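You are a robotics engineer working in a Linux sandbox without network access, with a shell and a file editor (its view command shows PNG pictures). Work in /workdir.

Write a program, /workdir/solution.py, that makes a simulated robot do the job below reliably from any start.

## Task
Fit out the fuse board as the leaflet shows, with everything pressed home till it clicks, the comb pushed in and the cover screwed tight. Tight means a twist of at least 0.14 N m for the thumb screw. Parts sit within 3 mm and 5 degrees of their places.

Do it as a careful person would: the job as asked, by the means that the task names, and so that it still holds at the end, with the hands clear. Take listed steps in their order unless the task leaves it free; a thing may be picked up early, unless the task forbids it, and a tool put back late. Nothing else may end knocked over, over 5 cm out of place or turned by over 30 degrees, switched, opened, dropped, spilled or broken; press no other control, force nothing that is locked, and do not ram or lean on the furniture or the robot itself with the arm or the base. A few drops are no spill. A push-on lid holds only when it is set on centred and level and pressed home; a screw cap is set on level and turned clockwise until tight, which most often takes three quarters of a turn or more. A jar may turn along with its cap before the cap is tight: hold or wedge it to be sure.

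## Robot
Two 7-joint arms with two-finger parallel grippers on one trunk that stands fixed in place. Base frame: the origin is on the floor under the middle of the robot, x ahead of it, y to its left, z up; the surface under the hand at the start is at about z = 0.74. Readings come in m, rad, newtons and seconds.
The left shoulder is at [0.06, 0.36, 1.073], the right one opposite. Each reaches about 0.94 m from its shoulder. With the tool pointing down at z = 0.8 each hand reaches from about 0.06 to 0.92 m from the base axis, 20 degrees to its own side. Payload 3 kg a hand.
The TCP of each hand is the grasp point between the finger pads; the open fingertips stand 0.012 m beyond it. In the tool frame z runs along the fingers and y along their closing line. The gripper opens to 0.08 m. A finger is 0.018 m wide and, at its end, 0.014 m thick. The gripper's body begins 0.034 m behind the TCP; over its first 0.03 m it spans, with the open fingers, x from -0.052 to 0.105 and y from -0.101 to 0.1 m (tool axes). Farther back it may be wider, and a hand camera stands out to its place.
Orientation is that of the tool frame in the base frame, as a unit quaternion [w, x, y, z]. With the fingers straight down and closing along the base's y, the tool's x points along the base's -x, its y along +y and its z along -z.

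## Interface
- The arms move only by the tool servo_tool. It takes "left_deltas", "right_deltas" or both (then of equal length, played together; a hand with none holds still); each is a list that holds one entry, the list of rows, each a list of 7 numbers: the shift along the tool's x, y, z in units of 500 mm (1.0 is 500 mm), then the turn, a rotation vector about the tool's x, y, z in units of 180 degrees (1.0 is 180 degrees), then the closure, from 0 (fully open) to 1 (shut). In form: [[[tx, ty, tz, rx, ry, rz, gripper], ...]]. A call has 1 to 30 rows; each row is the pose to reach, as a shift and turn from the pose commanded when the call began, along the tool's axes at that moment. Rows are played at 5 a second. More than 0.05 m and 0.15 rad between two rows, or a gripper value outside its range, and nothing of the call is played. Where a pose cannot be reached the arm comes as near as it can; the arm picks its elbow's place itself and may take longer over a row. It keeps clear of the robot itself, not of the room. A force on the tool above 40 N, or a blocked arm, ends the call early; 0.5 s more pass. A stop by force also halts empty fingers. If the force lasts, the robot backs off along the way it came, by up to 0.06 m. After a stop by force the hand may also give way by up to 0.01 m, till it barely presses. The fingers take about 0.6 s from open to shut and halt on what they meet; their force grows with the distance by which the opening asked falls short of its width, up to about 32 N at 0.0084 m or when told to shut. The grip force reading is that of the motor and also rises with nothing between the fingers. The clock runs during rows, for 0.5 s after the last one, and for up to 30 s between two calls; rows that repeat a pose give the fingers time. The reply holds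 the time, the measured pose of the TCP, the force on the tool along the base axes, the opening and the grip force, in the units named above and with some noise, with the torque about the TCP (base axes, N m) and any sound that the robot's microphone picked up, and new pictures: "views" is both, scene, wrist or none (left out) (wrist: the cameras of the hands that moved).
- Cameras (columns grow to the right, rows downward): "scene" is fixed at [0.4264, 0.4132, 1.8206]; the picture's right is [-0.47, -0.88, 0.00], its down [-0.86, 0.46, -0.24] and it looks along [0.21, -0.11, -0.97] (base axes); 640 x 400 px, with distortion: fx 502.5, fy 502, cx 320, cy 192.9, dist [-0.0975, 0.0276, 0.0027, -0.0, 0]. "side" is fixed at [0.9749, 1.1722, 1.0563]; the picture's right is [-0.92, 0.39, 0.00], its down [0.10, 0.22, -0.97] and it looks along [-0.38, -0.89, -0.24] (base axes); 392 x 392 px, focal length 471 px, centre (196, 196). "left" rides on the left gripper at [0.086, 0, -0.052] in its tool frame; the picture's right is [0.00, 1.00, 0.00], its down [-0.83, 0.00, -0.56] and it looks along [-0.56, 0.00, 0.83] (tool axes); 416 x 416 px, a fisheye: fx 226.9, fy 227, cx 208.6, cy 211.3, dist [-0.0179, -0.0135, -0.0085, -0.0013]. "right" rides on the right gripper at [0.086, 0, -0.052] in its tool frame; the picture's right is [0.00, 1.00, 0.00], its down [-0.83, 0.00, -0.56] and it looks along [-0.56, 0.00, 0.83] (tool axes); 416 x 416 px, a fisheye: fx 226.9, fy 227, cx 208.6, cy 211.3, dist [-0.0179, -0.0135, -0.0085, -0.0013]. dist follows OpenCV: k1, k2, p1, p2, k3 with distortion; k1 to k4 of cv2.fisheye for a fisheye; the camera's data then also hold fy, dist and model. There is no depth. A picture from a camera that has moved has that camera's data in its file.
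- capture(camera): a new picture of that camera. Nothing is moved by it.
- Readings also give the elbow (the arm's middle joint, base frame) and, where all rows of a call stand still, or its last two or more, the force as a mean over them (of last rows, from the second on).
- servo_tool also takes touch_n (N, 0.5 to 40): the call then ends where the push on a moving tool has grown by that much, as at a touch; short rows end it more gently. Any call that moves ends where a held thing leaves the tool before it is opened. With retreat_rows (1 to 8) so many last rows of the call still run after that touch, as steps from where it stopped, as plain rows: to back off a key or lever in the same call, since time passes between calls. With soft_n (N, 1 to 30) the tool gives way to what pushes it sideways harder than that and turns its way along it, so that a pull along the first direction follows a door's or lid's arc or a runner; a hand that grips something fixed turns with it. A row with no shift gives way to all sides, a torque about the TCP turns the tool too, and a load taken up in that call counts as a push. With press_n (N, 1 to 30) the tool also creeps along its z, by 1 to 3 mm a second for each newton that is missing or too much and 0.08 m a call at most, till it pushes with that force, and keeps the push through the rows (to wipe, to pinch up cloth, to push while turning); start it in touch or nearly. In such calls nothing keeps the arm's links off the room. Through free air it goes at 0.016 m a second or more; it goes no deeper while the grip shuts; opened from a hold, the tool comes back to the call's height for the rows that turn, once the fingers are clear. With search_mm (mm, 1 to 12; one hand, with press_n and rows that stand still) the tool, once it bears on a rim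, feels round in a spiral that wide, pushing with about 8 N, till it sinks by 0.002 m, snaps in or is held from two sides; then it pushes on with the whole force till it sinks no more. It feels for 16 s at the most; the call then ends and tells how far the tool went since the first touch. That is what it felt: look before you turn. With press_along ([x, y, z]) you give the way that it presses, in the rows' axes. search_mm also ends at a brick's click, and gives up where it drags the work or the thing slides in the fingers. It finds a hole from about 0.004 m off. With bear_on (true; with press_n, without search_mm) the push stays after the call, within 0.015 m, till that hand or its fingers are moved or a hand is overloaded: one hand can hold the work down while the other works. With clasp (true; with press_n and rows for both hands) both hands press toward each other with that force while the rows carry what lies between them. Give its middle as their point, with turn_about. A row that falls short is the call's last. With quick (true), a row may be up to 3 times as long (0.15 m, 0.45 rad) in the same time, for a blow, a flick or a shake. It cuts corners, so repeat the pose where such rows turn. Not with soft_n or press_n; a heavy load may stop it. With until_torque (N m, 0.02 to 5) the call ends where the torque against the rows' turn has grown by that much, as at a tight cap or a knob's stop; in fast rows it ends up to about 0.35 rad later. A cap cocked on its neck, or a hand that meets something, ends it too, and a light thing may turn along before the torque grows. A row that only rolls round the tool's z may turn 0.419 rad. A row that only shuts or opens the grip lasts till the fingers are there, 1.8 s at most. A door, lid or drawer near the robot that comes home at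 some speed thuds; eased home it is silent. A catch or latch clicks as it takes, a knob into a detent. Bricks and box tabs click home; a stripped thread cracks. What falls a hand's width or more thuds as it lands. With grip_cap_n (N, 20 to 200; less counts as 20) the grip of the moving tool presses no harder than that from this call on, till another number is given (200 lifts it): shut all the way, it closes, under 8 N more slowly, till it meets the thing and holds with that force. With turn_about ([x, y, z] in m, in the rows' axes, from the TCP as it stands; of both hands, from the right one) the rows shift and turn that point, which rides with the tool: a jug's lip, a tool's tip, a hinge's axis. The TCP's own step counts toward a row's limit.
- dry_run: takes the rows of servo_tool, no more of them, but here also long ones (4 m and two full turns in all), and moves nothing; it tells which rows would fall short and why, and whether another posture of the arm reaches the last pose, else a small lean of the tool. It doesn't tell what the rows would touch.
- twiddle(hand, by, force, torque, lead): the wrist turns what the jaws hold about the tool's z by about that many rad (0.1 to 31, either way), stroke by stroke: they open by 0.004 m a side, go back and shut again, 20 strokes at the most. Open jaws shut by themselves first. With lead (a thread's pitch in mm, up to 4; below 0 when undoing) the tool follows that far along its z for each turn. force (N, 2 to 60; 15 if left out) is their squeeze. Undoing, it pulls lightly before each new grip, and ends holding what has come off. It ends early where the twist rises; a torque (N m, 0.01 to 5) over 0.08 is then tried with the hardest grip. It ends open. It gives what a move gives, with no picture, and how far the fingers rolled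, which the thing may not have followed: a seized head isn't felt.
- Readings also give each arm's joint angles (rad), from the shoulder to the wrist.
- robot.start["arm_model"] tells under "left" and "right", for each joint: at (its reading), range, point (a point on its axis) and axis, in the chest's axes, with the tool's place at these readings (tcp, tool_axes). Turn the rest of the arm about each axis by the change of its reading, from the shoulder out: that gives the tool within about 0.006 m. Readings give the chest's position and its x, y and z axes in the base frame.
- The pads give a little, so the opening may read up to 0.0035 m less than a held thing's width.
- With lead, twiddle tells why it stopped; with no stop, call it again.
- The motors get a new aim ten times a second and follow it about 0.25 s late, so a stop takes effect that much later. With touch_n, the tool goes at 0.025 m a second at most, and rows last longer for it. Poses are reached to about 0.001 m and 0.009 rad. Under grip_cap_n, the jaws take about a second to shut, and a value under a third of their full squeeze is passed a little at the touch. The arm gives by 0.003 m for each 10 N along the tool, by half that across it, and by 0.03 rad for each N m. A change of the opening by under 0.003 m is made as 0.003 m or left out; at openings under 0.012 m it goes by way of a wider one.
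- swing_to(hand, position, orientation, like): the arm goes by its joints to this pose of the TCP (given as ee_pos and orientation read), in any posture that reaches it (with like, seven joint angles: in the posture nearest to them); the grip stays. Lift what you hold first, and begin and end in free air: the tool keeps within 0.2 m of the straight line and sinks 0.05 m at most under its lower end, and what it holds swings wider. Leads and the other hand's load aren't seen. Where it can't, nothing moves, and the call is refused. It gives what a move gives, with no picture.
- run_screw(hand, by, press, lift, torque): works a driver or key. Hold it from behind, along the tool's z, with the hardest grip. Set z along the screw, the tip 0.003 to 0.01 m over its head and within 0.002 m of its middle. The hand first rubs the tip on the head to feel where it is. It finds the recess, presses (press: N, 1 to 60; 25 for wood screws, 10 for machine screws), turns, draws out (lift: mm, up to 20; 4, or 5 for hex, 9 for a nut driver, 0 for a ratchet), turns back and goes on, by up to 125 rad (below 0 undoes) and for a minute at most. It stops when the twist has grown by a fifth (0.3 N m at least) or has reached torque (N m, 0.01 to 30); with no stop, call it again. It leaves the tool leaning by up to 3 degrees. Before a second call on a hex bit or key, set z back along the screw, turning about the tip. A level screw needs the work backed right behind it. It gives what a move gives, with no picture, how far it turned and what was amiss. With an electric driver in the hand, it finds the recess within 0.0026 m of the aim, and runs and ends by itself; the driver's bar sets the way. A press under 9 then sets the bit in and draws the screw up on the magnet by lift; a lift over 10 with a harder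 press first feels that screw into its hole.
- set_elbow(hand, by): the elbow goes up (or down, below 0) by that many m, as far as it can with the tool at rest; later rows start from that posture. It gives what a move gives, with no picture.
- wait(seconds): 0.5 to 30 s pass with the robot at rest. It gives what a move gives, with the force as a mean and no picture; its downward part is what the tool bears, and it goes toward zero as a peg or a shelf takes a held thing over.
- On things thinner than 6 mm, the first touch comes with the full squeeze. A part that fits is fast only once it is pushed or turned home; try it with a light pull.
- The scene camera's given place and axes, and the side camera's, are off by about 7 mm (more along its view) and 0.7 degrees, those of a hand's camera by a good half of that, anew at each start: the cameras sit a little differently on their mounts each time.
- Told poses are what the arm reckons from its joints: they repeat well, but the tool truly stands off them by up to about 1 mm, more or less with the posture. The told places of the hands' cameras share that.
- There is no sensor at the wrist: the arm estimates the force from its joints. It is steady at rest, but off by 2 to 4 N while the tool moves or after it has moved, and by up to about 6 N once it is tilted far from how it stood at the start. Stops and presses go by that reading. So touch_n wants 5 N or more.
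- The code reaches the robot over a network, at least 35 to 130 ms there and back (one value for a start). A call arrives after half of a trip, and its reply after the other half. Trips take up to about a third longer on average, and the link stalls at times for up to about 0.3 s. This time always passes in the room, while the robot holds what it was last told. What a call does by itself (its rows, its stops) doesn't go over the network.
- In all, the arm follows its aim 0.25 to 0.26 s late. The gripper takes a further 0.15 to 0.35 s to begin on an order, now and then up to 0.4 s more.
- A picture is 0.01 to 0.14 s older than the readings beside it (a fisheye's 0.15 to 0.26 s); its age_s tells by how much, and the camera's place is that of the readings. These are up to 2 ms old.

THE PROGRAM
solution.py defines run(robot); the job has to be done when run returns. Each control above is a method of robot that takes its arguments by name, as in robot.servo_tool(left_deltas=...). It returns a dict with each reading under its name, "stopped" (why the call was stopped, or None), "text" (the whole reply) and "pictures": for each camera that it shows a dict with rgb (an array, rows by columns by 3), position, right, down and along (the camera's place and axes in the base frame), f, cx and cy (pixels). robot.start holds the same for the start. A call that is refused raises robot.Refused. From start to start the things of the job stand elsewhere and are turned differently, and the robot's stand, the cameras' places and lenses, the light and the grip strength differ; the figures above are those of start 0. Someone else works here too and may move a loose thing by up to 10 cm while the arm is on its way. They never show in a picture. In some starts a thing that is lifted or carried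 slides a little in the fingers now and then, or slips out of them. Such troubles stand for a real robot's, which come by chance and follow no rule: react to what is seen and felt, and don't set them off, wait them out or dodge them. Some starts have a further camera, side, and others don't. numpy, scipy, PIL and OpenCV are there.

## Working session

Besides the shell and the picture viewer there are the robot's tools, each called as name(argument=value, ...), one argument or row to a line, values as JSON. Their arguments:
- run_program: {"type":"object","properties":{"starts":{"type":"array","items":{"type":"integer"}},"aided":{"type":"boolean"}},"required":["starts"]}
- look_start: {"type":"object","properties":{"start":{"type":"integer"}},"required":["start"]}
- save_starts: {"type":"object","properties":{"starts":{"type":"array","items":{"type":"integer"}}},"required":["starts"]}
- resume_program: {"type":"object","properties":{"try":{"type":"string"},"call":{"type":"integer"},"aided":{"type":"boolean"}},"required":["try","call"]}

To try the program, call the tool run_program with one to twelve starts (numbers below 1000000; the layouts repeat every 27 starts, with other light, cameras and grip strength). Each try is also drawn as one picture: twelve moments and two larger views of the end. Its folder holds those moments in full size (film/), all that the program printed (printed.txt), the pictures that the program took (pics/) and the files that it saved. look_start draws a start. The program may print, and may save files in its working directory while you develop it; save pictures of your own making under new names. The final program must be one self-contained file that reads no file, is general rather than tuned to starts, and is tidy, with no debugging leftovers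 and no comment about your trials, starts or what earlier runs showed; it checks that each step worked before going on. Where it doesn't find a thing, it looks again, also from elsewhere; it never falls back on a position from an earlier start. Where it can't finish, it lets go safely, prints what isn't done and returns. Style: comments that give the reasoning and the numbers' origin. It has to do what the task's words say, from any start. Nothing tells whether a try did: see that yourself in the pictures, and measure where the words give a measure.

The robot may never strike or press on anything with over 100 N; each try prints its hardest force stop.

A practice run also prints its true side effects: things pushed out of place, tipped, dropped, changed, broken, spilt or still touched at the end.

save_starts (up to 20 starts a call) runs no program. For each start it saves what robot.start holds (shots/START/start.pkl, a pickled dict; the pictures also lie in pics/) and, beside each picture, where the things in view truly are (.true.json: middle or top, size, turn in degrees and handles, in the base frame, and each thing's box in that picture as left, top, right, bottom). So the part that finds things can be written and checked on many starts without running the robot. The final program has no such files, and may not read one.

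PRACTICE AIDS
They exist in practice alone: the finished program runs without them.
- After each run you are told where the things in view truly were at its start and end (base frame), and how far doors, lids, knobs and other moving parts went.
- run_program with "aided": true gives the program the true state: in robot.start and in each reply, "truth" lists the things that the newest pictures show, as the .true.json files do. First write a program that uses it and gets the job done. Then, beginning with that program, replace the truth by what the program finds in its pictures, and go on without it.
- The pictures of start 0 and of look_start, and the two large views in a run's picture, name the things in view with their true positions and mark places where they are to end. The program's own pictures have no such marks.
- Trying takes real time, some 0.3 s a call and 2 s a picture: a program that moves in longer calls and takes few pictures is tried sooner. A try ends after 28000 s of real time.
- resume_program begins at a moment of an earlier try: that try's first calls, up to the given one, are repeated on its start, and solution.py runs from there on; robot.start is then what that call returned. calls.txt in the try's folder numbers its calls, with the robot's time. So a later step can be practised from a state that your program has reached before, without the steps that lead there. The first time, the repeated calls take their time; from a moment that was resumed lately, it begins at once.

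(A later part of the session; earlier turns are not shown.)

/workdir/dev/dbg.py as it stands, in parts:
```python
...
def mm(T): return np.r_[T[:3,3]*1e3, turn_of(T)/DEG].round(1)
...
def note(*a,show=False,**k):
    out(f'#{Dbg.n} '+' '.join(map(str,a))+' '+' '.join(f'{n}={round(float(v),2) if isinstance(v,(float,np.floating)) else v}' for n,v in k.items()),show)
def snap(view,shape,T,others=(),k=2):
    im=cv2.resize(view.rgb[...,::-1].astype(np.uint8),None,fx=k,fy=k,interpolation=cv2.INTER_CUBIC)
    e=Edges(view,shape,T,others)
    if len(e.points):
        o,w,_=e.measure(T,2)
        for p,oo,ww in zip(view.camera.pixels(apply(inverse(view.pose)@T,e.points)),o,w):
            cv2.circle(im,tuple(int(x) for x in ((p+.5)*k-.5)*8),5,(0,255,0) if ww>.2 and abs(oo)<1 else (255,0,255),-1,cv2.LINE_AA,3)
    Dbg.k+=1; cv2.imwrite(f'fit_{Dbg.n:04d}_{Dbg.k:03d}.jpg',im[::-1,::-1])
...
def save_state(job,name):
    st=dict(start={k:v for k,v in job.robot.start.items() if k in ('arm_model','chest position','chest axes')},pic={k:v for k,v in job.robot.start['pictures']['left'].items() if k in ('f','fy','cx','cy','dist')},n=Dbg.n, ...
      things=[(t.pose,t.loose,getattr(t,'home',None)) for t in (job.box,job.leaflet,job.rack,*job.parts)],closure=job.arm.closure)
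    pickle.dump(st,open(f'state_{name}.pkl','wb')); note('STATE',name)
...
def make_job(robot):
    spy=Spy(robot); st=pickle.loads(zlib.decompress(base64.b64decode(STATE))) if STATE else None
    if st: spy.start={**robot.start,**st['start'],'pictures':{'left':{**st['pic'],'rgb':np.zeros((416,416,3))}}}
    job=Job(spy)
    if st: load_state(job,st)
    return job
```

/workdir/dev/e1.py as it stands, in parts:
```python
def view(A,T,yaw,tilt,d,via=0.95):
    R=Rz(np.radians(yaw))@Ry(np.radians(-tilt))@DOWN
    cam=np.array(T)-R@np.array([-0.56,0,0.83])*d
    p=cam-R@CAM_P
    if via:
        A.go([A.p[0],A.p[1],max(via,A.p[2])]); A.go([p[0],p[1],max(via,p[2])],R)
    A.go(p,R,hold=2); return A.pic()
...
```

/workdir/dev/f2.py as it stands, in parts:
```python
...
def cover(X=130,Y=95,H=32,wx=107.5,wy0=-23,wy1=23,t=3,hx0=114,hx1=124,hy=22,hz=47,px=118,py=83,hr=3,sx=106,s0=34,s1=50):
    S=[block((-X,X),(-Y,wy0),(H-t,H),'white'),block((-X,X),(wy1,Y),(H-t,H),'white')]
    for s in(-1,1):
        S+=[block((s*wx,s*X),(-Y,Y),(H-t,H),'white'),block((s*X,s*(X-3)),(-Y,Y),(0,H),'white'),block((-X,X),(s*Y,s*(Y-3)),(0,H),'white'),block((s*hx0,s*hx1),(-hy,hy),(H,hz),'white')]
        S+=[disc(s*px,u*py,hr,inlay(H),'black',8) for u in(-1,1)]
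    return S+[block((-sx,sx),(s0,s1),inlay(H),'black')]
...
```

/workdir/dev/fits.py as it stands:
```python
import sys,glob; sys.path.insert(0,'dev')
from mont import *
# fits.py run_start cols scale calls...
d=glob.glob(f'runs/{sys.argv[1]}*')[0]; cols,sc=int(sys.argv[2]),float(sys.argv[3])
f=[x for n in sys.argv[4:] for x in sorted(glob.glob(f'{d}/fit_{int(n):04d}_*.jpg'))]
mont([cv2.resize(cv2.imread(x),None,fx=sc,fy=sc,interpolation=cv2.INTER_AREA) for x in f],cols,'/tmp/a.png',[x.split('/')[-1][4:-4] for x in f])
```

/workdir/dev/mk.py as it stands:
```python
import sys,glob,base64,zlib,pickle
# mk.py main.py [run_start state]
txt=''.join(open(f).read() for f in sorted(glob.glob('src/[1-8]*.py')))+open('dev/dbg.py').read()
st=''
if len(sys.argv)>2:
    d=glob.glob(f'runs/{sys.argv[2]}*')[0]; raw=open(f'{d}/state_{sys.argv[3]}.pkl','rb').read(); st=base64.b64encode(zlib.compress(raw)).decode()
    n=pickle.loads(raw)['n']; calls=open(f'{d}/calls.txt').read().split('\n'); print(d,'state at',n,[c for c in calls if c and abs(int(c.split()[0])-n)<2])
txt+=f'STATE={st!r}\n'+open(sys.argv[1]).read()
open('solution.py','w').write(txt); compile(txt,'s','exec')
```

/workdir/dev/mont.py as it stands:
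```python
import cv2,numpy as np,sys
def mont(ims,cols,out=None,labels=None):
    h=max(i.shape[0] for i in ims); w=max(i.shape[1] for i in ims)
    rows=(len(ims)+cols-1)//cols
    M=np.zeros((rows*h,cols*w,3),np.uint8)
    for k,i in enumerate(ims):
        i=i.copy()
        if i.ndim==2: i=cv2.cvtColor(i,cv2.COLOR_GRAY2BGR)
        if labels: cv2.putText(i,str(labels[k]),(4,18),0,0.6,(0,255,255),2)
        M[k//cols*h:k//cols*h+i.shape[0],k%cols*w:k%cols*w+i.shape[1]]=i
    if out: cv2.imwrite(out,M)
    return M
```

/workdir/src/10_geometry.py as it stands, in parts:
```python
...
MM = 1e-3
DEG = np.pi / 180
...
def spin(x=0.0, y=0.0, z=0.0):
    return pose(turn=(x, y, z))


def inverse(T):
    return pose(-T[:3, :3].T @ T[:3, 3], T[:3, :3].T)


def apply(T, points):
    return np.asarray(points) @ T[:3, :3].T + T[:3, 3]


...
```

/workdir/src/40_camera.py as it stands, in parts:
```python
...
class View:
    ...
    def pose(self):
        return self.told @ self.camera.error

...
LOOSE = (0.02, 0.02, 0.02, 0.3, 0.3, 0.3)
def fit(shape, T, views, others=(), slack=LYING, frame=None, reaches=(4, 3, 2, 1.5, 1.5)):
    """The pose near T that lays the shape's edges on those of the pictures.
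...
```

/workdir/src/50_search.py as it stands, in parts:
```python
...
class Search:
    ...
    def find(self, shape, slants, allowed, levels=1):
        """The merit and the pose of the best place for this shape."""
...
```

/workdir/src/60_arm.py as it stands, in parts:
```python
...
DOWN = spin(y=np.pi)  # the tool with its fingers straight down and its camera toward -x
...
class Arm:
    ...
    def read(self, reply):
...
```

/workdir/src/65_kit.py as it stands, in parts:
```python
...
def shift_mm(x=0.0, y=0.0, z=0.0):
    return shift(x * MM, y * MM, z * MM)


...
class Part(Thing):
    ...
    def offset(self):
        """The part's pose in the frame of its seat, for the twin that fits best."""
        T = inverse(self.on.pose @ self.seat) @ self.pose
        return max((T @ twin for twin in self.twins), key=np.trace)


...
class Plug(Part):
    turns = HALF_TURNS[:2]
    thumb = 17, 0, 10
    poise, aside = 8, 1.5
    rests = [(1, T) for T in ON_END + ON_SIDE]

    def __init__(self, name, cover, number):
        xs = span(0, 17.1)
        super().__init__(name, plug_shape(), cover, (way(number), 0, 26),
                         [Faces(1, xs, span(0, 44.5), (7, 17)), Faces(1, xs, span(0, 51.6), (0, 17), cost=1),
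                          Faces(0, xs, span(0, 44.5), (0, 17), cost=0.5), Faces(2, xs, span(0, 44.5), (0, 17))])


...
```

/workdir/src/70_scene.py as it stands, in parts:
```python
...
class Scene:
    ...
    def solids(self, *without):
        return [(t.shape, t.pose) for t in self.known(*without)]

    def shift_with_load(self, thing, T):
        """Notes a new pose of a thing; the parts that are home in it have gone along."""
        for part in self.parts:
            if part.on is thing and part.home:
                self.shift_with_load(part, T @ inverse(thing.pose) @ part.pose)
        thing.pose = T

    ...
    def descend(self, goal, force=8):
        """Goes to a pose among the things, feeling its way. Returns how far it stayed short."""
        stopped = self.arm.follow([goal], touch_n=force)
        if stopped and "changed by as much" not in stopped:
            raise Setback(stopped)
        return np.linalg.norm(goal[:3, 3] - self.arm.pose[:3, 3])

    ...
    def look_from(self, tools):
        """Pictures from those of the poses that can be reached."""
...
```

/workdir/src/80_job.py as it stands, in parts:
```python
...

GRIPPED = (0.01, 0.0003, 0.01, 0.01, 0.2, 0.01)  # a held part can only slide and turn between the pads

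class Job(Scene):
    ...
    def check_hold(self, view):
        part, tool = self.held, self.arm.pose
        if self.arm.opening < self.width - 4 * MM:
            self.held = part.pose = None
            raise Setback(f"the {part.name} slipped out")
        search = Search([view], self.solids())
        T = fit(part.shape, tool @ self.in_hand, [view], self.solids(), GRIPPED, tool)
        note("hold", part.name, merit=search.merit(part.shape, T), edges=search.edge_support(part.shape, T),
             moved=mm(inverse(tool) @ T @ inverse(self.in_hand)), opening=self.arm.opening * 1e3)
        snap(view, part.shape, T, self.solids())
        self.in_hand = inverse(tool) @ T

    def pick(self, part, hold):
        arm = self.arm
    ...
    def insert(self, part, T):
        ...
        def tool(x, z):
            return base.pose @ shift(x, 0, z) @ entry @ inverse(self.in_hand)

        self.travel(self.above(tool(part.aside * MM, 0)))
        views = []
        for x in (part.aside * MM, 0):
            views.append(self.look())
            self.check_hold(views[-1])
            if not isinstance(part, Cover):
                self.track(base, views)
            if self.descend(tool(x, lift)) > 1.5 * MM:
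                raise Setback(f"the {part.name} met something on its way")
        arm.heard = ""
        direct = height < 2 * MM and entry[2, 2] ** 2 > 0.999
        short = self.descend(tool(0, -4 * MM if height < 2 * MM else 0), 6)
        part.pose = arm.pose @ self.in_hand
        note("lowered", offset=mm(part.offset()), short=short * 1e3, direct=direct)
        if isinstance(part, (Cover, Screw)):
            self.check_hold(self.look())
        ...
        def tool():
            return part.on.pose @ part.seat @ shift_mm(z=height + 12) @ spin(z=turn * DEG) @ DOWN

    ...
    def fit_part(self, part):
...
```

```bash
cd /workdir && python - <<'E'
import re
p='src/80_job.py'; s=open(p).read()
s=s.replace("GRIPPED = (0.01, 0.0003, 0.01, 0.01, 0.2, 0.01)","GRIPPED = (0.00003, 0.0003, 0.01, 0.01, 0.2, 0.01)")
open(p,'w').write(s)
E
cat > dev/m3.py <<'E'
def run(robot):
    job=make_job(robot); t0=time.time(); cover=job.parts[13]; box=job.box
    try:
        V=job.look_from([cover.pose@shift_mm(x,y,z)@spin(z=t*DEG)@DOWN for x,y,z,t in ((0,-10,110,90),(-20,0,100,180))])
        T=fit(cover.shape,cover.pose,V,job.solids(cover),reaches=(10,8,6,4,3,2,1.5)); note('cover',mm(inverse(cover.pose)@T),mm(T),show=True)
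        note('loose',mm(inverse(T)@fit(cover.shape,T,V,job.solids(cover),LOOSE)),show=True)
        cover.pose=box.pose@cover.seat
        job.shift_with_load(box,T@inverse(cover.seat))
        for v in V: snap(v,cover.shape,cover.pose,job.solids(cover))
        for i,p in enumerate(job.parts):
            if p.home: continue
            job.fit_part(p); save_state(job,str(i)); print(p.name,mm(p.offset()),round(time.time()-t0))
    except Exception: print(traceback.format_exc()[-700:])
E
python dev/mk.py dev/m3.py 018 13
```

```text
runs/018_start2 state at 323 ['322 540.1 s capture', '323 545.4 s servo_tool', '324 547.3 s servo_tool']
```

resume_program(
  try="018_start2",
  call=321,
)

```text
start 2: the program ran to its end; ended at 573 s after 18 calls; force stops 0; side effects: fb blank1 is still touched; picture: runs/019_start2/film.png
truly, at the start (base frame, m): fuse board box middle [0.702, 0.245, 0.771], turned -147.0 degrees; comb busbar middle [0.552, 0.341, 0.748], turned -115.0 degrees; cable entry plate middle [0.599, 0.477, 0.753], turned -134.0 degrees; cable entry plate middle [0.661, 0.425, 0.753], turned -134.0 degrees; fuse board cover middle [0.927, 0.495, 0.763], turned -134.0 degrees; red main switch middle [0.567, -0.027, 0.778], turned -141.0 degrees; blue residual current switch middle [0.611, 0.059, 0.778], turned -159.0 degrees; yellow twenty-five amp breaker middle [0.399, 0.071, 0.778], turned -136.0 degrees; blue twenty amp breaker middle [0.51, 0.177, 0.778], turned -145.0 degrees; grey sixteen amp breaker middle [0.361, 0.016, 0.778], turned -136.0 degrees; grey sixteen amp breaker middle [0.486, 0.123, 0.778], turned -129.0 degrees; red ten amp breaker middle [0.435, 0.09, 0.778], turned -140.0 degrees; green six amp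 breaker middle [0.46, -0.074, 0.778], turned -160.0 degrees; blue neutral bar middle [0.427, 0.248, 0.752], turned -143.0 degrees; green earth bar middle [0.309, 0.172, 0.752], turned -142.0 degrees; blanking plug middle [0.659, 0.499, 0.748], turned -135.0 degrees
truly, at the end (base frame, m): fuse board box middle [0.681, 0.252, 0.771], turned -147.0 degrees; comb busbar middle [0.651, 0.28, 0.774], turned -147.0 degrees; cable entry plate middle [0.69, 0.146, 0.761], turned -147.0 degrees; cable entry plate middle [0.774, 0.2, 0.761], turned -147.0 degrees; fuse board cover middle [0.681, 0.252, 0.797], turned -147.0 degrees; red main switch middle [0.755, 0.3, 0.785], turned -147.0 degrees; blue residual current switch middle [0.726, 0.281, 0.785], turned -147.0 degrees; yellow twenty-five amp breaker middle [0.703, 0.266, 0.785], turned -147.0 degrees; blue twenty amp breaker middle [0.688, 0.257, 0.785], turned -147.0 degrees; grey sixteen amp breaker middle [0.673, 0.247, 0.785], turned -147.0 degrees; grey sixteen amp breaker middle [0.658, 0.237, 0.785], turned -147.0 degrees; red ten amp breaker middle [0.644, 0.227, 0.785], turned -147.0 degrees; green six amp breaker middle [0.629, 0.218, 0.785], turned -147.0 degrees; blanking plug middle [0.659, 0.499, 0.748], turned -135.0 degrees; blanking plug middle [0.614, 0.208, 0.817], turned 33.0 degrees; thumb screw middle [0.858, 0.634, 0.762], turned -135.0 degrees
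#327 cover [-5.2 -0.7 -0.   0.  -0.   0.1] [ 682.4  253.9  773.6   -0.    -0.  -146.9] 
#327 loose [-0.1  0.1 -0.5  0.1  0.   0. ] 
Traceback (most recent call last):
  File "solution.py", line 1709, in run
    job.fit_part(p); save_state(job,str(i)); print(p.name,mm(p.offset()),round(time.time()-t0))
    ~~~~~~~~~~~~^^^
  File "solution.py", line 1636, in fit_part
    self.insert(part, self.best_target(self.seats(part)))
    ~~~~~~~~~~~^^^^^^^^^^^^^^^^^^^^^^^^^^^^^^^^^^^^^^^^^^
  File "solution.py", line 1547, in insert
    raise Setback(f"the {part.name} met something on its way")
<run_path>.Setback: the blanking plug 11 met something on its way
```

```bash
cd /workdir && cat runs/019_start2/log.txt && ls runs/019_start2/fit* && python dev/fits.py 019 3 0.65 327 331 333 339 340 341 342
```

```text
   324 servo l t542 {} p[673.5 259.1 884.6] f[-0.1 -0.4  1.1] o16.8 
   326 servo l t546 {} p[695.4 261.  873.1] f[ 0.8 -1.1  2. ] o16.8 
#327 cover [-5.2 -0.7 -0.   0.  -0.   0.1] [ 682.4  253.9  773.6   -0.    -0.  -146.9] 
#327 loose [-0.1  0.1 -0.5  0.1  0.   0. ] 
#327 plan blanking plug 11 grasp=[ -3.5   0.   20.5 180.    0.    0. ] opening=58.5 blocker=None
   328 servo l t549 {} p[690.3 525.  847.2] f[ 1.  -1.5  1. ] o58.7 
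#329 recheck blanking plug 11 merit=1.41 moved=[ 0.9  0.7 -0.  -0.   0.   0.1]
   330 servo l t552 {'touch_n': 8} p[690.9 523.6 785.4] f[ 0.2 -0.7  1.1] o58.7 
#331 recheck blanking plug 11 merit=1.39 moved=[-0.5 -0.1  0.   0.  -0.  -0.2]
   332 servo l t554 {'touch_n': 8} p[691.7 524.2 761.2] f[-0.3 -0.9  1.7] o58.7 
   333 servo l t556 {} p[691.6 524.3 761.3] f[ 0.1 -0.9  1. ] o44.1 
#333 gripped opening=44.1 width=44.5 off=[0.4 0.2 0.7 0.2 0.2 0.1]
   334 servo l t558 {} p[691.4 524.  854.8] f[ 0.  -0.4  1.4] o44.1 
   335 servo l t563 {} p[657.7 392.3 856.5] f[ 0.4 -0.6  1.3] o44.1 
   336 servo l t567 {} p[624.5 259.8 856.7] f[ 0.5 -0.7  0.6] o44.1 
   337 servo l t570 {} p[610.5 207.8 854.9] f[-0.3 -0.3  0.8] o44.1 
#338 hold blanking plug 11 merit=1.17 edges=0.66 moved=[-0.  -0.   1.4 -0.3  0.8  0.1] opening=44.1
#338 track cover moved=[ 0.8  0.1 -0.   0.   0.   0. ]
   339 servo l t572 {'touch_n': 8} p[610.3 206.8 829.6] f[-1.7 -1.6  0.4] o44.1 
#340 hold blanking plug 11 merit=0.93 edges=0.7 moved=[ 0.   0.2  0.  -0.1  1.2 -0.1] opening=44.1
#340 track cover moved=[-0.   0.1 -0.   0.   0.   0. ]
   341 servo l t573 {'touch_n': 8} p[611.  206.5 829.6] f[-4.2 -2.1  1.3] o44.1 
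runs/019_start2/fit_0327_001.jpg
runs/019_start2/fit_0327_002.jpg
runs/019_start2/fit_0329_003.jpg
runs/019_start2/fit_0331_004.jpg
runs/019_start2/fit_0338_005.jpg
runs/019_start2/fit_0340_006.jpg
```

View /tmp/a.png

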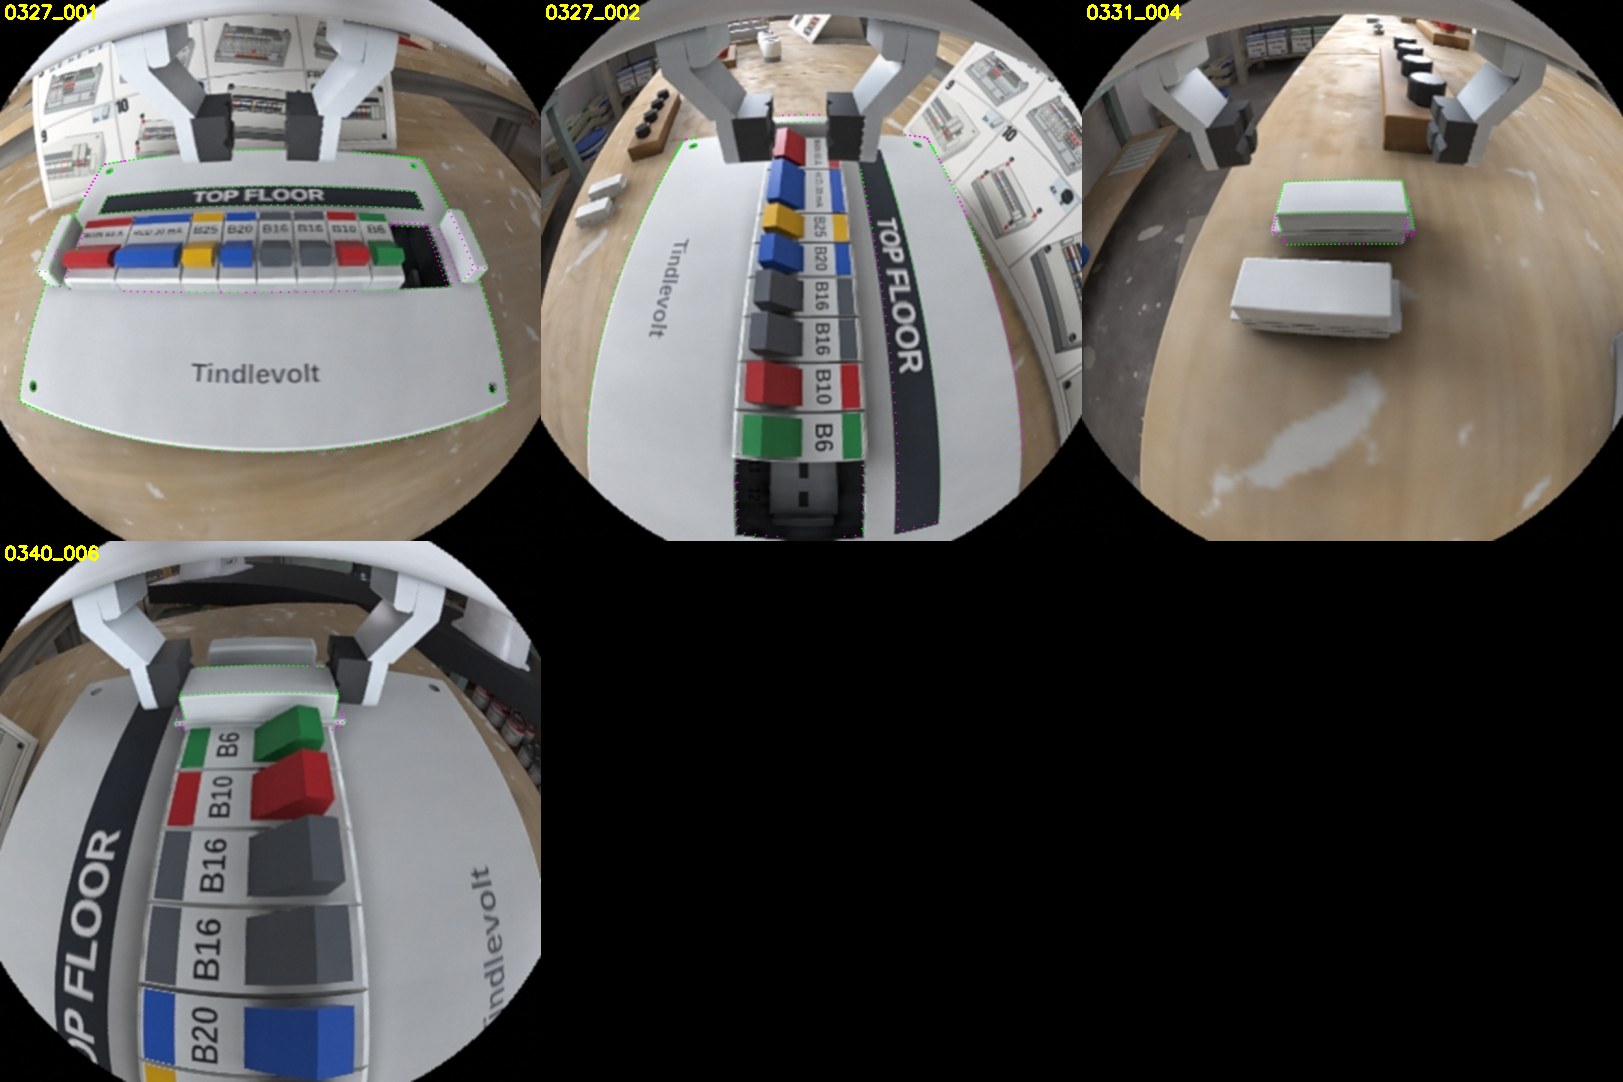

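```bash
cd /workdir && python - <<'E'
p='src/80_job.py'; s=open(p).read()
s=s.replace("GRIPPED = (0.00003, 0.0003,","GRIPPED = (0.01, 0.0003,")
s=s.replace("""        self.in_hand = inverse(tool) @ T

    def pick""","""        before, after = (view.find(apply(inverse(view.pose) @ X, part.shape.points)) for X in (tool @ self.in_hand, T))
        drift = np.sqrt(np.square(before[0] - after[0])[before[2] & after[2]].sum(1).mean())
        note("drift", drift=drift)
        if drift > 3 or isinstance(part, Cover):
            self.in_hand = inverse(tool) @ T

    def pick""")
s=s.replace("if self.descend(tool(x, lift)) > 1.5 * MM:","if self.descend(tool(x, lift)) > 3 * MM:")
open(p,'w').write(s)
p='src/65_kit.py'; s=open(p).read()
s=s.replace("poise, aside = 8, 1.5","poise, aside = 8, 3")
open(p,'w').write(s)
E
python dev/mk.py dev/m3.py 018 13
```

```text
runs/018_start2 state at 323 ['322 540.1 s capture', '323 545.4 s servo_tool', '324 547.3 s servo_tool']
```

resume_program(
  try="018_start2",
  call=321,
)

```text
start 2: the program ran to its end; ended at 1408 s after 165 calls; force stops 0; side effects: none; picture: runs/020_start2/film.png
truly, at the start (base frame, m): fuse board box middle [0.702, 0.245, 0.771], turned -147.0 degrees; comb busbar middle [0.552, 0.341, 0.748], turned -115.0 degrees; cable entry plate middle [0.599, 0.477, 0.753], turned -134.0 degrees; cable entry plate middle [0.661, 0.425, 0.753], turned -134.0 degrees; fuse board cover middle [0.927, 0.495, 0.763], turned -134.0 degrees; red main switch middle [0.567, -0.027, 0.778], turned -141.0 degrees; blue residual current switch middle [0.611, 0.059, 0.778], turned -159.0 degrees; yellow twenty-five amp breaker middle [0.399, 0.071, 0.778], turned -136.0 degrees; blue twenty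 amp breaker middle [0.51, 0.177, 0.778], turned -145.0 degrees; grey sixteen amp breaker middle [0.361, 0.016, 0.778], turned -136.0 degrees; grey sixteen amp breaker middle [0.486, 0.123, 0.778], turned -129.0 degrees; red ten amp breaker middle [0.435, 0.09, 0.778], turned -140.0 degrees; green six amp breaker middle [0.46, -0.074, 0.778], turned -160.0 degrees; blue neutral bar middle [0.427, 0.248, 0.752], turned -143.0 degrees; green earth bar middle [0.309, 0.172, 0.752], turned -142.0 degrees; blanking plug middle [0.659, 0.499, 0.748], turned -135.0 degrees
truly, at the end (base frame, m): fuse board box middle [0.675, 0.249, 0.771], turned -147.0 degrees; cable entry plate middle [0.684, 0.143, 0.761], turned -147.0 degrees; cable entry plate middle [0.767, 0.197, 0.761], turned -147.0 degrees; fuse board cover middle [0.675, 0.249, 0.797], turned -147.0 degrees; red main switch middle [0.75, 0.297, 0.785], turned -147.0 degrees; blue residual current switch middle [0.72, 0.278, 0.785], turned -147.0 degrees; yellow twenty-five amp breaker middle [0.697, 0.263, 0.785], turned -147.0 degrees; blue twenty amp breaker middle [0.682, 0.254, 0.785], turned -147.0 degrees; grey sixteen amp breaker middle [0.667, 0.244, 0.785], turned -147.0 degrees; grey sixteen amp breaker middle [0.652, 0.235, 0.785], turned -147.0 degrees; red ten amp breaker middle [0.637, 0.225, 0.785], turned -147.0 degrees; green six amp breaker middle [0.622, 0.215, 0.785], turned -147.0 degrees; blanking plug middle [0.592, 0.197, 0.808], turned 33.0 degrees; blanking plug middle [0.607, 0.206, 0.808], turned 33.0 degrees; thumb screw middle [0.819, 0.243, 0.805], turned -98.0 degrees; thumb screw middle [0.531, 0.255, 0.805], turned -31.0 degrees
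#327 cover [-5.2 -0.7 -0.   0.  -0.   0.1] [ 682.4  253.9  773.6   -0.    -0.  -147. ] 
#327 loose [ 0.1  0.2 -0.3  0.2  0.1  0.1] 
blanking plug 11 [-0.1  0.1 -0.   0.   0.   0.4] 39
blanking plug 12 [ 1.8  0.4 -0.   0.   0.   0.3] 68
thumb screw 1 [ 1.4  1.4  0.  -0.   0.   0. ] 309
thumb screw 2 [ 0.3  0.3  0.  -0.   0.   0. ] 513
thumb screw 3 [ 2.6  2.6  0.  -0.   0.  -0. ] 724
thumb screw 4 [ 0.8  2.5  0.  -0.   0.  -0. ] 934
```

```bash
cd /workdir && cut -c1-330 runs/020_start2/log.txt | sed -n '12,110p'
```

```text
#333 gripped opening=44.1 width=44.5 off=[-0.4  0.1  0.3 -0.   0.1  0.2]
   334 servo l t558 {} p[690.5 522.9 855.4] f[-0.3 -1.1  1.3] o44.1 
   335 servo l t563 {} p[658.3 396.7 856.4] f[ 0.9 -0.7  1. ] o44.1 
   336 servo l t567 {} p[625.8 270.9 856. ] f[ 0.3 -0.5  0.5] o44.1 
   337 servo l t570 {} p[611.1 206.3 855.4] f[ 0.  -0.4  1.3] o44.1 
#338 hold blanking plug 11 merit=1.15 edges=0.6 moved=[-1.3 -0.   1.1 -0.2  0.3  0.1] opening=44.1
#338 drift drift=0.82
#338 track cover moved=[ 1.2 -0.2 -0.  -0.   0.   0.1]
   339 servo l t572 {'touch_n': 8} p[608.4 206.3 828.1] f[ 1.8 -0.2  0.9] o44.1 
#340 hold blanking plug 11 merit=0.99 edges=0.75 moved=[-0.   0.1  0.1 -0.2  1.7  0.1] opening=44.1
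#340 drift drift=0.8
#340 track cover moved=[-0.4  0.1 -0.   0.   0.   0. ]
   341 servo l t574 {'touch_n': 8} p[611.5 207.7 827.7] f[-2.6 -2.1  1.4] o44.1 
   342 servo l t575 {'touch_n': 6} p[611.9 207.8 821. ] f[-0.8 -0.9  1. ] o44.1 ['stopped in row 2 (left hand): TOUCH; the comm']
#342 lowered offset=[ 0.3  0.2  0.9  0.3 -0.1  0.1] short=3.94 direct=True
   343 servo l t577 {'press_n': 28, 'soft_n': 2} p[612.5 207.4 819.7] f[-3.4  0.  23.2] o44.1 ['heard: snap']
#343 pressed offset=[-0.   0.7 -0.4 -0.1  0.1  0.2] heard=heard: snap
   344 servo l t579 {'press_n': 2, 'soft_n': 2} p[610.9 207.8 819.6] f[ 2.6 -2.4  4.6] o44.1 
   345 servo l t581 {} p[610.9 207.8 819.6] f[ 0.3 -0.7  0.1] o49.1 
   346 servo l t582 {} p[609.9 208.4 846.1] f[ 0.2 -1.   0. ] o49.1 
#347 track cover moved=[ 0.4 -0.1 -0.   0.   0.  -0.2]
#347 recheck blanking plug 11 merit=0.88 moved=[ 0.1 -0.1 -0.  -0.  -0.   0.4]
#347 confirm offset=[-0.1  0.1 -0.   0.   0.   0.4]
#347 after home=True
#347 STATE 14 
#347 plan blanking plug 12 grasp=[  3.    0.   20.5 180.    0.   -0. ] opening=58.5 blocker=None
   348 servo l t585 {} p[662.6 501.9 845.8] f[ 1.4 -0.7  0.1] o58.1 
#349 recheck blanking plug 12 merit=1.54 moved=[-1.6 -0.9  0.   0.  -0.  -0.3]
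   350 servo l t589 {'touch_n': 8} p[660.8 500.6 785.8] f[-0.4 -1.3  2.3] o58.1 
#351 recheck blanking plug 12 merit=1.53 moved=[ 0.   0.1 -0.   0.   0.   0. ]
   352 servo l t590 {'touch_n': 8} p[660.3 500.5 760.4] f[-0.3 -1.1  0.5] o58.1 
   353 servo l t592 {} p[660.  500.4 760.3] f[ 0.4 -1.2  0.5] o44.1 
#353 gripped opening=44.1 width=44.5 off=[ 0.3 -0.  -0.1  0.1 -0.2 -0. ]
   354 servo l t594 {} p[659.7 500.3 855.5] f[ 1.3 -2.4  1.3] o44.1 
   355 servo l t599 {} p[620.  310.4 855.8] f[0.3 0.5 2.1] o44.1 
   356 servo l t602 {} p[594.2 197.1 855.9] f[ 0.7 -1.1  2. ] o44.1 
#357 hold blanking plug 12 merit=1.03 edges=0.64 moved=[-1.6  0.1  0.8 -0.2  0.5 -0.1] opening=44.1
#357 drift drift=0.81
#357 track cover moved=[-0.1 -0.7 -0.   0.   0.   0.2]
   358 servo l t604 {'touch_n': 8} p[593.6 198.  828.2] f[-0.1 -0.4  2. ] o44.1 
#359 hold blanking plug 12 merit=0.82 edges=0.67 moved=[ 0.6  0.  -0.6 -0.3 -2.8  0.2] opening=44.1
#359 drift drift=1.72
#359 track cover moved=[-0.2 -0.3 -0.  -0.   0.   0. ]
   360 servo l t605 {'touch_n': 8} p[596.2 198.5 827.8] f[-0.4 -0.9  0.3] o44.1 
   361 servo l t607 {'touch_n': 6} p[597.4 199.1 820.5] f[ 0.7 -1.7  2.6] o44.1 ['stopped in row 2 (left hand): TOUCH; the comm']
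#361 lowered offset=[-0.7  0.5  0.4  0.1 -0.   0.3] short=3.55 direct=True
   362 servo l t609 {'press_n': 28, 'soft_n': 2} p[597.5 198.9 819.1] f[-1.6 -0.1 23.9] o44.1 ['heard: snap']
#362 pressed offset=[-0.5  0.8 -1.   0.2 -0.4  0.3] heard=heard: snap
   363 servo l t611 {'press_n': 2, 'soft_n': 2} p[596.8 198.9 819.8] f[ 2.  -1.8  4.2] o44.1 
   364 servo l t612 {} p[596.8 198.9 819.8] f[ 0.7 -0.7  1.3] o49.1 
   365 servo l t614 {} p[596.7 198.9 847.3] f[ 0.1 -0.5  0.2] o49.1 
#366 track cover moved=[-0.2 -0.  -0.  -0.  -0.  -0.1]
#366 recheck blanking plug 12 merit=0.71 moved=[ 1.8  0.4 -0.   0.   0.   0.3]
#366 confirm offset=[ 1.8  0.4 -0.   0.   0.   0.3]
#366 after home=True
#366 STATE 15 
#366 plan thumb screw 1 grasp=[  -1.    -1.7   32.1 -155.9  -90.    -0. ] opening=33.6 blocker=None
   367 servo l t619 {} p[760.6 527.5 845.7] f[-0.4 -1.2  1.6] o34.1 
   368 servo l t620 {} p[768.2 544.4 846.7] f[-1.1 -2.2  1.1] o34.1 
#369 recheck thumb screw 1 merit=1.5 moved=[-0.6 -0.1  0.  -0.   0.   2.1]
   370 servo l t623 {'touch_n': 8} p[769.  543.6 802.3] f[ 0.9 -0.3  0.2] o34.1 
#371 recheck thumb screw 1 merit=1.46 moved=[ 0.   0.1  0.  -0.   0.   0.6]
   372 servo l t625 {'touch_n': 8} p[769.2 543.9 777.6] f[ 0.  -1.1  0.8] o34.1 
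   373 servo l t626 {} p[769.2 543.9 777.6] f[ 0.1 -1.2  0.8] o18.5 
#373 gripped opening=18.5 width=19.6 off=[ 0.1 -0.6  0.3  0.2  0.   0. ]
   374 servo l t628 {} p[769.  544.2 867.8] f[ 1.6 -0.9  1. ] o18.5 
   375 servo l t630 {} p[734.2 386.1 866.6] f[ 0.3 -0.6  1.1] o18.5 
#376 hold thumb screw 1 merit=1.31 edges=0.57 moved=[ 1.5  0.3 -1.  -0.1 -3.7  0. ] opening=18.5
#376 drift drift=1.78
#376 track cover moved=[ 2.1  2.8  0.  -0.   0.  -0.2]
   377 servo l t632 {'touch_n': 8} p[735.6 382.8 839.1] f[0.5 0.1 1.3] o18.5 
#378 hold thumb screw 1 merit=1.46 edges=0.57 moved=[ 3.1 -0.  -1.9  0.   0.7 -0. ] opening=18.5
#378 drift drift=1.2
#378 track cover moved=[ 0.2 -0.1  0.  -0.   0.  -0. ]
   379 servo l t633 {'touch_n': 8} p[734.6 382.8 840.2] f[0.4 0.2 0.5] o18.5 
   380 servo l t634 {'touch_n': 6} p[735.1 382.9 834.3] f[-0.3 -0.4  1. ] o18.5 ['stopped in row 1 (left hand): TOUCH; the comm']
#380 lowered offset=[-0.3 -0.2 17.6 -0.   0.1  0.5] short=20.65 direct=True
#381 hold thumb screw 1 merit=1.53 edges=0.59 moved=[ 2.4  0.1 -1.4 -0.1 -1.7 -0. ] opening=18.5
#381 drift drift=0.96
   382 servo l t653 {'press_n': 8, 'search_mm': 3} p[733.5 380.5 825.3] f[-0.1 -0.6  8.5] o18.7 ['the left tool went since the first touch: [-0.0013, -0.0027, -0.0002]']
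#382 searched -0.396, 1.285, 0.047]|right_elbow: [-0.1181, -0.4512, 1.3313]|left joints allow a turn about the tool's z of: [2.618, -4.014]|the left tool went since the first touch: [-0.0013, -0.0027, -0.0002]|chest position: [0.0, 0.0, 1.073]|chest axes: [[1.0, 0.0, 0.0], [0.0, 1.0, 0.0001], [0.0, -0.0001, 1.0]] offset=[ 2.3  1
   383 servo l t655 {'press_n': 2, 'soft_n': 2} p[733.4 380.5 825.3] f[3.3 0.1 3.1] o18.7 
#384 hold thumb screw 1 merit=1.34 edges=0.58 moved=[ 2.6  0.2 -1.5 -0.1 -1.4  0. ] opening=18.7
#384 drift drift=1.15
   385 servo l t656 {} p[733.3 380.5 825.3] f[ 0.9 -0.3  1.7] o24.8 
   386 servo l t658 {} p[733.5 380.2 846.8] f[ 0.5 -1.7 -0.3] o24.8 
#386 costs [np.float64(0.0), np.float64(0.0), np.float64(0.0), np.float64(0.0), np.float64(0.0), np.float64(0.0), np.float64(inf), np.float64(0.0)] 
   387 servo l t660 {} p[734.2 385.1 847. ] f[ 0.2 -0.3  0.3] o27.7 
#388 track cover moved=[2.8 0.3 0.  0.  0.  0.1]
#388 recheck thumb screw 1 merit=1.42 moved=[ 1.3  0.5  0.4  0.   0.  -0. ]
#388 screw offset=[-1.9  0.5  9.   0.2  0.3 -0.2]
   389 servo l t662 {'touch_n': 8} p[735.2 384.2 825.8] f[ 0.  -1.   0.4] o27.7 
   390 twidd l t723 {'hand': 'left', 'by': 25, 'torque': 0.2, 'lead': 1} p[733.3 383.7 824.8] f[ 0.2 -1.8  1. ] o31.1 ['fingers rolled: 16.93', 'strokes: 6']
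#390 twiddle 01]|right_force: [-1.8, 1.0, 1.1]|right_mean force: [-1.81, 1.07, 1.06]|right_ft_torque: [-0.02, -0.19, -0.05]|right_opening: 0.08|right_finger_force: 0.1|right_joint angles: [0.267, -0.874, -0.501, 2.688, -0.396, 1.285, 0.047]|right_elbow: [-0.1181, -0.4501, 1.331]|chest position: [0.0, 0.0001, 1.073]|chest axes: [
   392 twidd l t783 {'hand': 'left', 'by': 25, 'torque': 0.2, 'lead': 1} p[733.4 382.9 824.4] f[0.6 0.7 0.3] o31.1 ['fingers rolled: 15.708', 'strokes: 6']
#392 twiddle ]|right_force: [-1.2, -0.9, 0.8]|right_mean force: [-1.18, -0.88, 0.78]|right_ft_torque: [0.19, -0.17, -0.05]|right_opening: 0.08|right_finger_force: 0.1|right_joint angles: [0.265, -0.873, -0.499, 2.688, -0.394, 1.285, 0.045]|right_elbow: [-0.118, -0.4499, 1.3319]|chest position: [0.0, 0.0001, 1.073]|chest axes: [[
   394 twidd l t817 {'hand': 'left', 'by': 25, 'torque': 0.2, 'lead': 1} p[733.7 383.1 824.4] f[ 0.7 -0.5  0.6] o31.0 ['fingers rolled: 4.992', 'strokes: 4', 'stopped: the twist at the wrist rose to the torque asked for']
#394 twiddle 0.02, 0.99]|right_ft_torque: [0.14, -0.07, 0.02]|right_opening: 0.08|right_finger_force: 0.0|right_joint angles: [0.265, -0.873, -0.499, 2.688, -0.393, 1.285, 0.045]|right_elbow: [-0.1179, -0.4492, 1.3318]|chest position: [0.0, 0.0001, 1.073]|chest axes: [[1.0, 0.0, 0.0], [0.0, 1.0, 0.0], [0.0, 0.0, 1.0]]|fingers ro
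   396 servo l t819 {} p[733.6 383.5 847.5] f[-0.6 -2.3  1.1] o28.1 
```

```bash
cd /workdir && grep -v -E "^#[0-9]+ (twiddle|drift|costs)" runs/020_start2/log.txt | sed -E 's/searched .*offset/searched offset/' | cut -c1-260 | sed -n '/STATE 16/,$p' | grep -E "twidd|lowered|searched|screw offset|search_mm|track|confirm|plan"; cat runs/020_start2/printed.txt | tail; ls runs/020_start2/ runs/020_start2/film | head -80
```

```text
#397 plan thumb screw 2 grasp=[  -1.    -1.7   32.1 -155.9  -90.    -0. ] opening=33.6 blocker=None
#406 track cover moved=[-1.3 -2.8 -0.  -0.   0.   0.7]
#408 track cover moved=[-0.9  0.1  0.  -0.   0.  -0.6]
#410 lowered offset=[-0.  -0.1 18.3 -0.3 -0.1 -0. ] short=21.34 direct=True
   412 servo l t841 {'press_n': 8, 'search_mm': 3} p[625.  115.3 825.4] f[-1.7 -0.7  7. ] o18.7 ['the left tool went since the first touch: [-0.002, 0.0001, -0.0096]', 'stopped in row 2 (left hand): it sank and bears again, or is held from two sides; the comma
#412 searched offset=[ 1.4 -1.   8.7 -0.1  0.1 -0.1]
#418 track cover moved=[-0.4 -0.7  0.   0.  -0.  -0.5]
#418 screw offset=[ 0.3  0.7  9.1 -0.1  0.1  0.4]
   420 twidd l t913 {'hand': 'left', 'by': 25, 'torque': 0.2, 'lead': 1} p[623.9 117.5 824.2] f[ 0.2 -1.6  1.3] o30.8 ['fingers rolled: 17.453', 'strokes: 7']
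   422 twidd l t973 {'hand': 'left', 'by': 25, 'torque': 0.2, 'lead': 1} p[623.1 117.  822.9] f[ 0.1 -1.4  1. ] o29.8 ['fingers rolled: 15.708', 'strokes: 6']
   424 twidd l t1007 {'hand': 'left', 'by': 25, 'torque': 0.2, 'lead': 1} p[622.6 116.5 822.9] f[ 1.1 -1.3  1.6] o30.0 ['fingers rolled: 4.538', 'strokes: 4', 'stopped: the twist at the wrist rose to the torque asked for']
#427 track cover moved=[ 1.   0.  -0.  -0.   0.  -0.4]
#427 confirm offset=[ 0.3  0.3  0.  -0.   0.   0. ]
#427 plan thumb screw 3 grasp=[  0.    0.   34.6 170.8 -45.8  14.9] opening=33.6 blocker=None
#437 track cover moved=[ 0.1  1.3  0.  -0.   0.   0.2]
#439 track cover moved=[ 0.  -0.1  0.  -0.   0.  -0. ]
#441 lowered offset=[-0.5  0.4 17.7 -0.1  0.1 -0.1] short=20.75 direct=True
   443 servo l t1036 {'press_n': 8, 'search_mm': 3} p[533.9 257.9 826.7] f[-0.6 -0.5  7.4] o18.7 ['the left tool went since the first touch: [-0.0023, 0.0006, -0.0102]', 'stopped in row 2 (left hand): it sank and bears again, or is held from two sides; the com
#443 searched offset=[ 1.1 -1.3  7.5  0.1  0.1  0.3]
#449 track cover moved=[ 0.1 -1.2 -0.   0.   0.  -0.2]
#449 screw offset=[0.  0.8 9.3 0.8 0.2 0.5]
   451 twidd l t1108 {'hand': 'left', 'by': 25, 'torque': 0.2, 'lead': 1} p[534.3 257.6 823.9] f[ 0.9 -1.1  0.4] o31.0 ['fingers rolled: 17.453', 'strokes: 7']
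   453 twidd l t1169 {'hand': 'left', 'by': 25, 'torque': 0.2, 'lead': 1} p[533.2 257.6 822.2] f[ 0.6 -1.4  0.1] o31.0 ['fingers rolled: 15.533', 'strokes: 6']
   455 twidd l t1203 {'hand': 'left', 'by': 25, 'torque': 0.2, 'lead': 1} p[533.4 256.8 821.7] f[ 0.1 -0.9 -0.2] o30.1 ['fingers rolled: 4.538', 'strokes: 4', 'stopped: the twist at the wrist rose to the torque asked for']
#458 track cover moved=[ 1.   1.   0.   0.  -0.   0.1]
#458 confirm offset=[ 2.6  2.6  0.  -0.   0.  -0. ]
#458 plan thumb screw 4 grasp=[  0.    0.   34.6 177.3  -0.   31.3] opening=33.6 blocker=None
#467 track cover moved=[ 0.5 -2.3 -0.  -0.  -0.   0.1]
#469 track cover moved=[ 0.5  0.2 -0.   0.   0.   0. ]
#471 lowered offset=[-0.6  0.8  9.2  0.2  0.4 -0.1] short=12.25 direct=True
   473 servo l t1233 {'press_n': 8, 'search_mm': 3} p[819.5 243.  827.1] f[ 0.6 -1.8  9.2] o18.7 ['the left tool went since the first touch: [-0.0016, -0.0017, -0.0001]', 'stopped in row 2 (left hand): it sank and bears again, or is held from two sides; the co
#473 searched offset=[ 1.9  1.1  9.2  0.1  0.1 -1.2]
#479 track cover moved=[ 2.3  1.3  0.   0.  -0.  -0. ]
#479 screw offset=[-0.6  0.5  9.7  0.1 -0.  -1. ]
   481 twidd l t1304 {'hand': 'left', 'by': 25, 'torque': 0.2, 'lead': 1} p[818.9 243.3 823.7] f[ 0.3 -1.   0.7] o31.0 ['fingers rolled: 16.93', 'strokes: 6']
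   483 twidd l t1364 {'hand': 'left', 'by': 25, 'torque': 0.2, 'lead': 1} p[818.4 244.  822.6] f[ 0.9 -1.1 -0.4] o31.0 ['fingers rolled: 15.708', 'strokes: 6']
   485 twidd l t1407 {'hand': 'left', 'by': 25, 'torque': 0.2, 'lead': 1} p[818.9 242.8 821.9] f[ 0.3 -1.   0.2] o30.6 ['fingers rolled: 4.817', 'strokes: 5', 'stopped: the twist at the wrist rose to the torque asked for']
#488 track cover moved=[ 0.7 -1.1 -0.  -0.  -0.  -0. ]
#488 confirm offset=[ 0.8  2.5  0.  -0.   0.  -0. ]
#327 cover [-5.2 -0.7 -0.   0.  -0.   0.1] [ 682.4  253.9  773.6   -0.    -0.  -147. ] 
#327 loose [ 0.1  0.2 -0.3  0.2  0.1  0.1] 
blanking plug 11 [-0.1  0.1 -0.   0.   0.   0.4] 39
blanking plug 12 [ 1.8  0.4 -0.   0.   0.   0.3] 68
thumb screw 1 [ 1.4  1.4  0.  -0.   0.   0. ] 309
thumb screw 2 [ 0.3  0.3  0.  -0.   0.   0. ] 513
thumb screw 3 [ 2.6  2.6  0.  -0.   0.  -0. ] 724
thumb screw 4 [ 0.8  2.5  0.  -0.   0.  -0. ] 934
runs/020_start2/:
calls.txt
film
film.png
fit_0327_001.jpg
fit_0327_002.jpg
fit_0329_003.jpg
fit_0331_004.jpg
fit_0338_005.jpg
fit_0340_006.jpg
fit_0347_007.jpg
fit_0349_008.jpg
fit_0351_009.jpg
fit_0357_010.jpg
fit_0359_011.jpg
fit_0366_012.jpg
fit_0369_013.jpg
fit_0371_014.jpg
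fit_0376_015.jpg
fit_0378_016.jpg
fit_0381_017.jpg
fit_0384_018.jpg
fit_0388_019.jpg
fit_0397_020.jpg
fit_0399_021.jpg
fit_0401_022.jpg
fit_0406_023.jpg
fit_0408_024.jpg
fit_0411_025.jpg
fit_0414_026.jpg
fit_0418_027.jpg
fit_0427_028.jpg
fit_0429_029.jpg
fit_0431_030.jpg
fit_0437_031.jpg
fit_0439_032.jpg
fit_0442_033.jpg
fit_0445_034.jpg
fit_0449_035.jpg
fit_0458_036.jpg
fit_0460_037.jpg
fit_0462_038.jpg
fit_0467_039.jpg
fit_0469_040.jpg
fit_0472_041.jpg
fit_0475_042.jpg
fit_0479_043.jpg
fit_0488_044.jpg
log.txt
pics
printed.txt
solution.py
state_14.pkl
state_15.pkl
state_16.pkl
state_17.pkl
state_18.pkl
state_19.pkl

runs/020_start2/film:
00_539s.png
01_570s.png
02_634s.png
03_723s.png
04_783s.png
05_913s.png
06_973s.png
07_1108s.png
08_1169s.png
09_1233s.png
10_1407s.png
11_1408s.png
```

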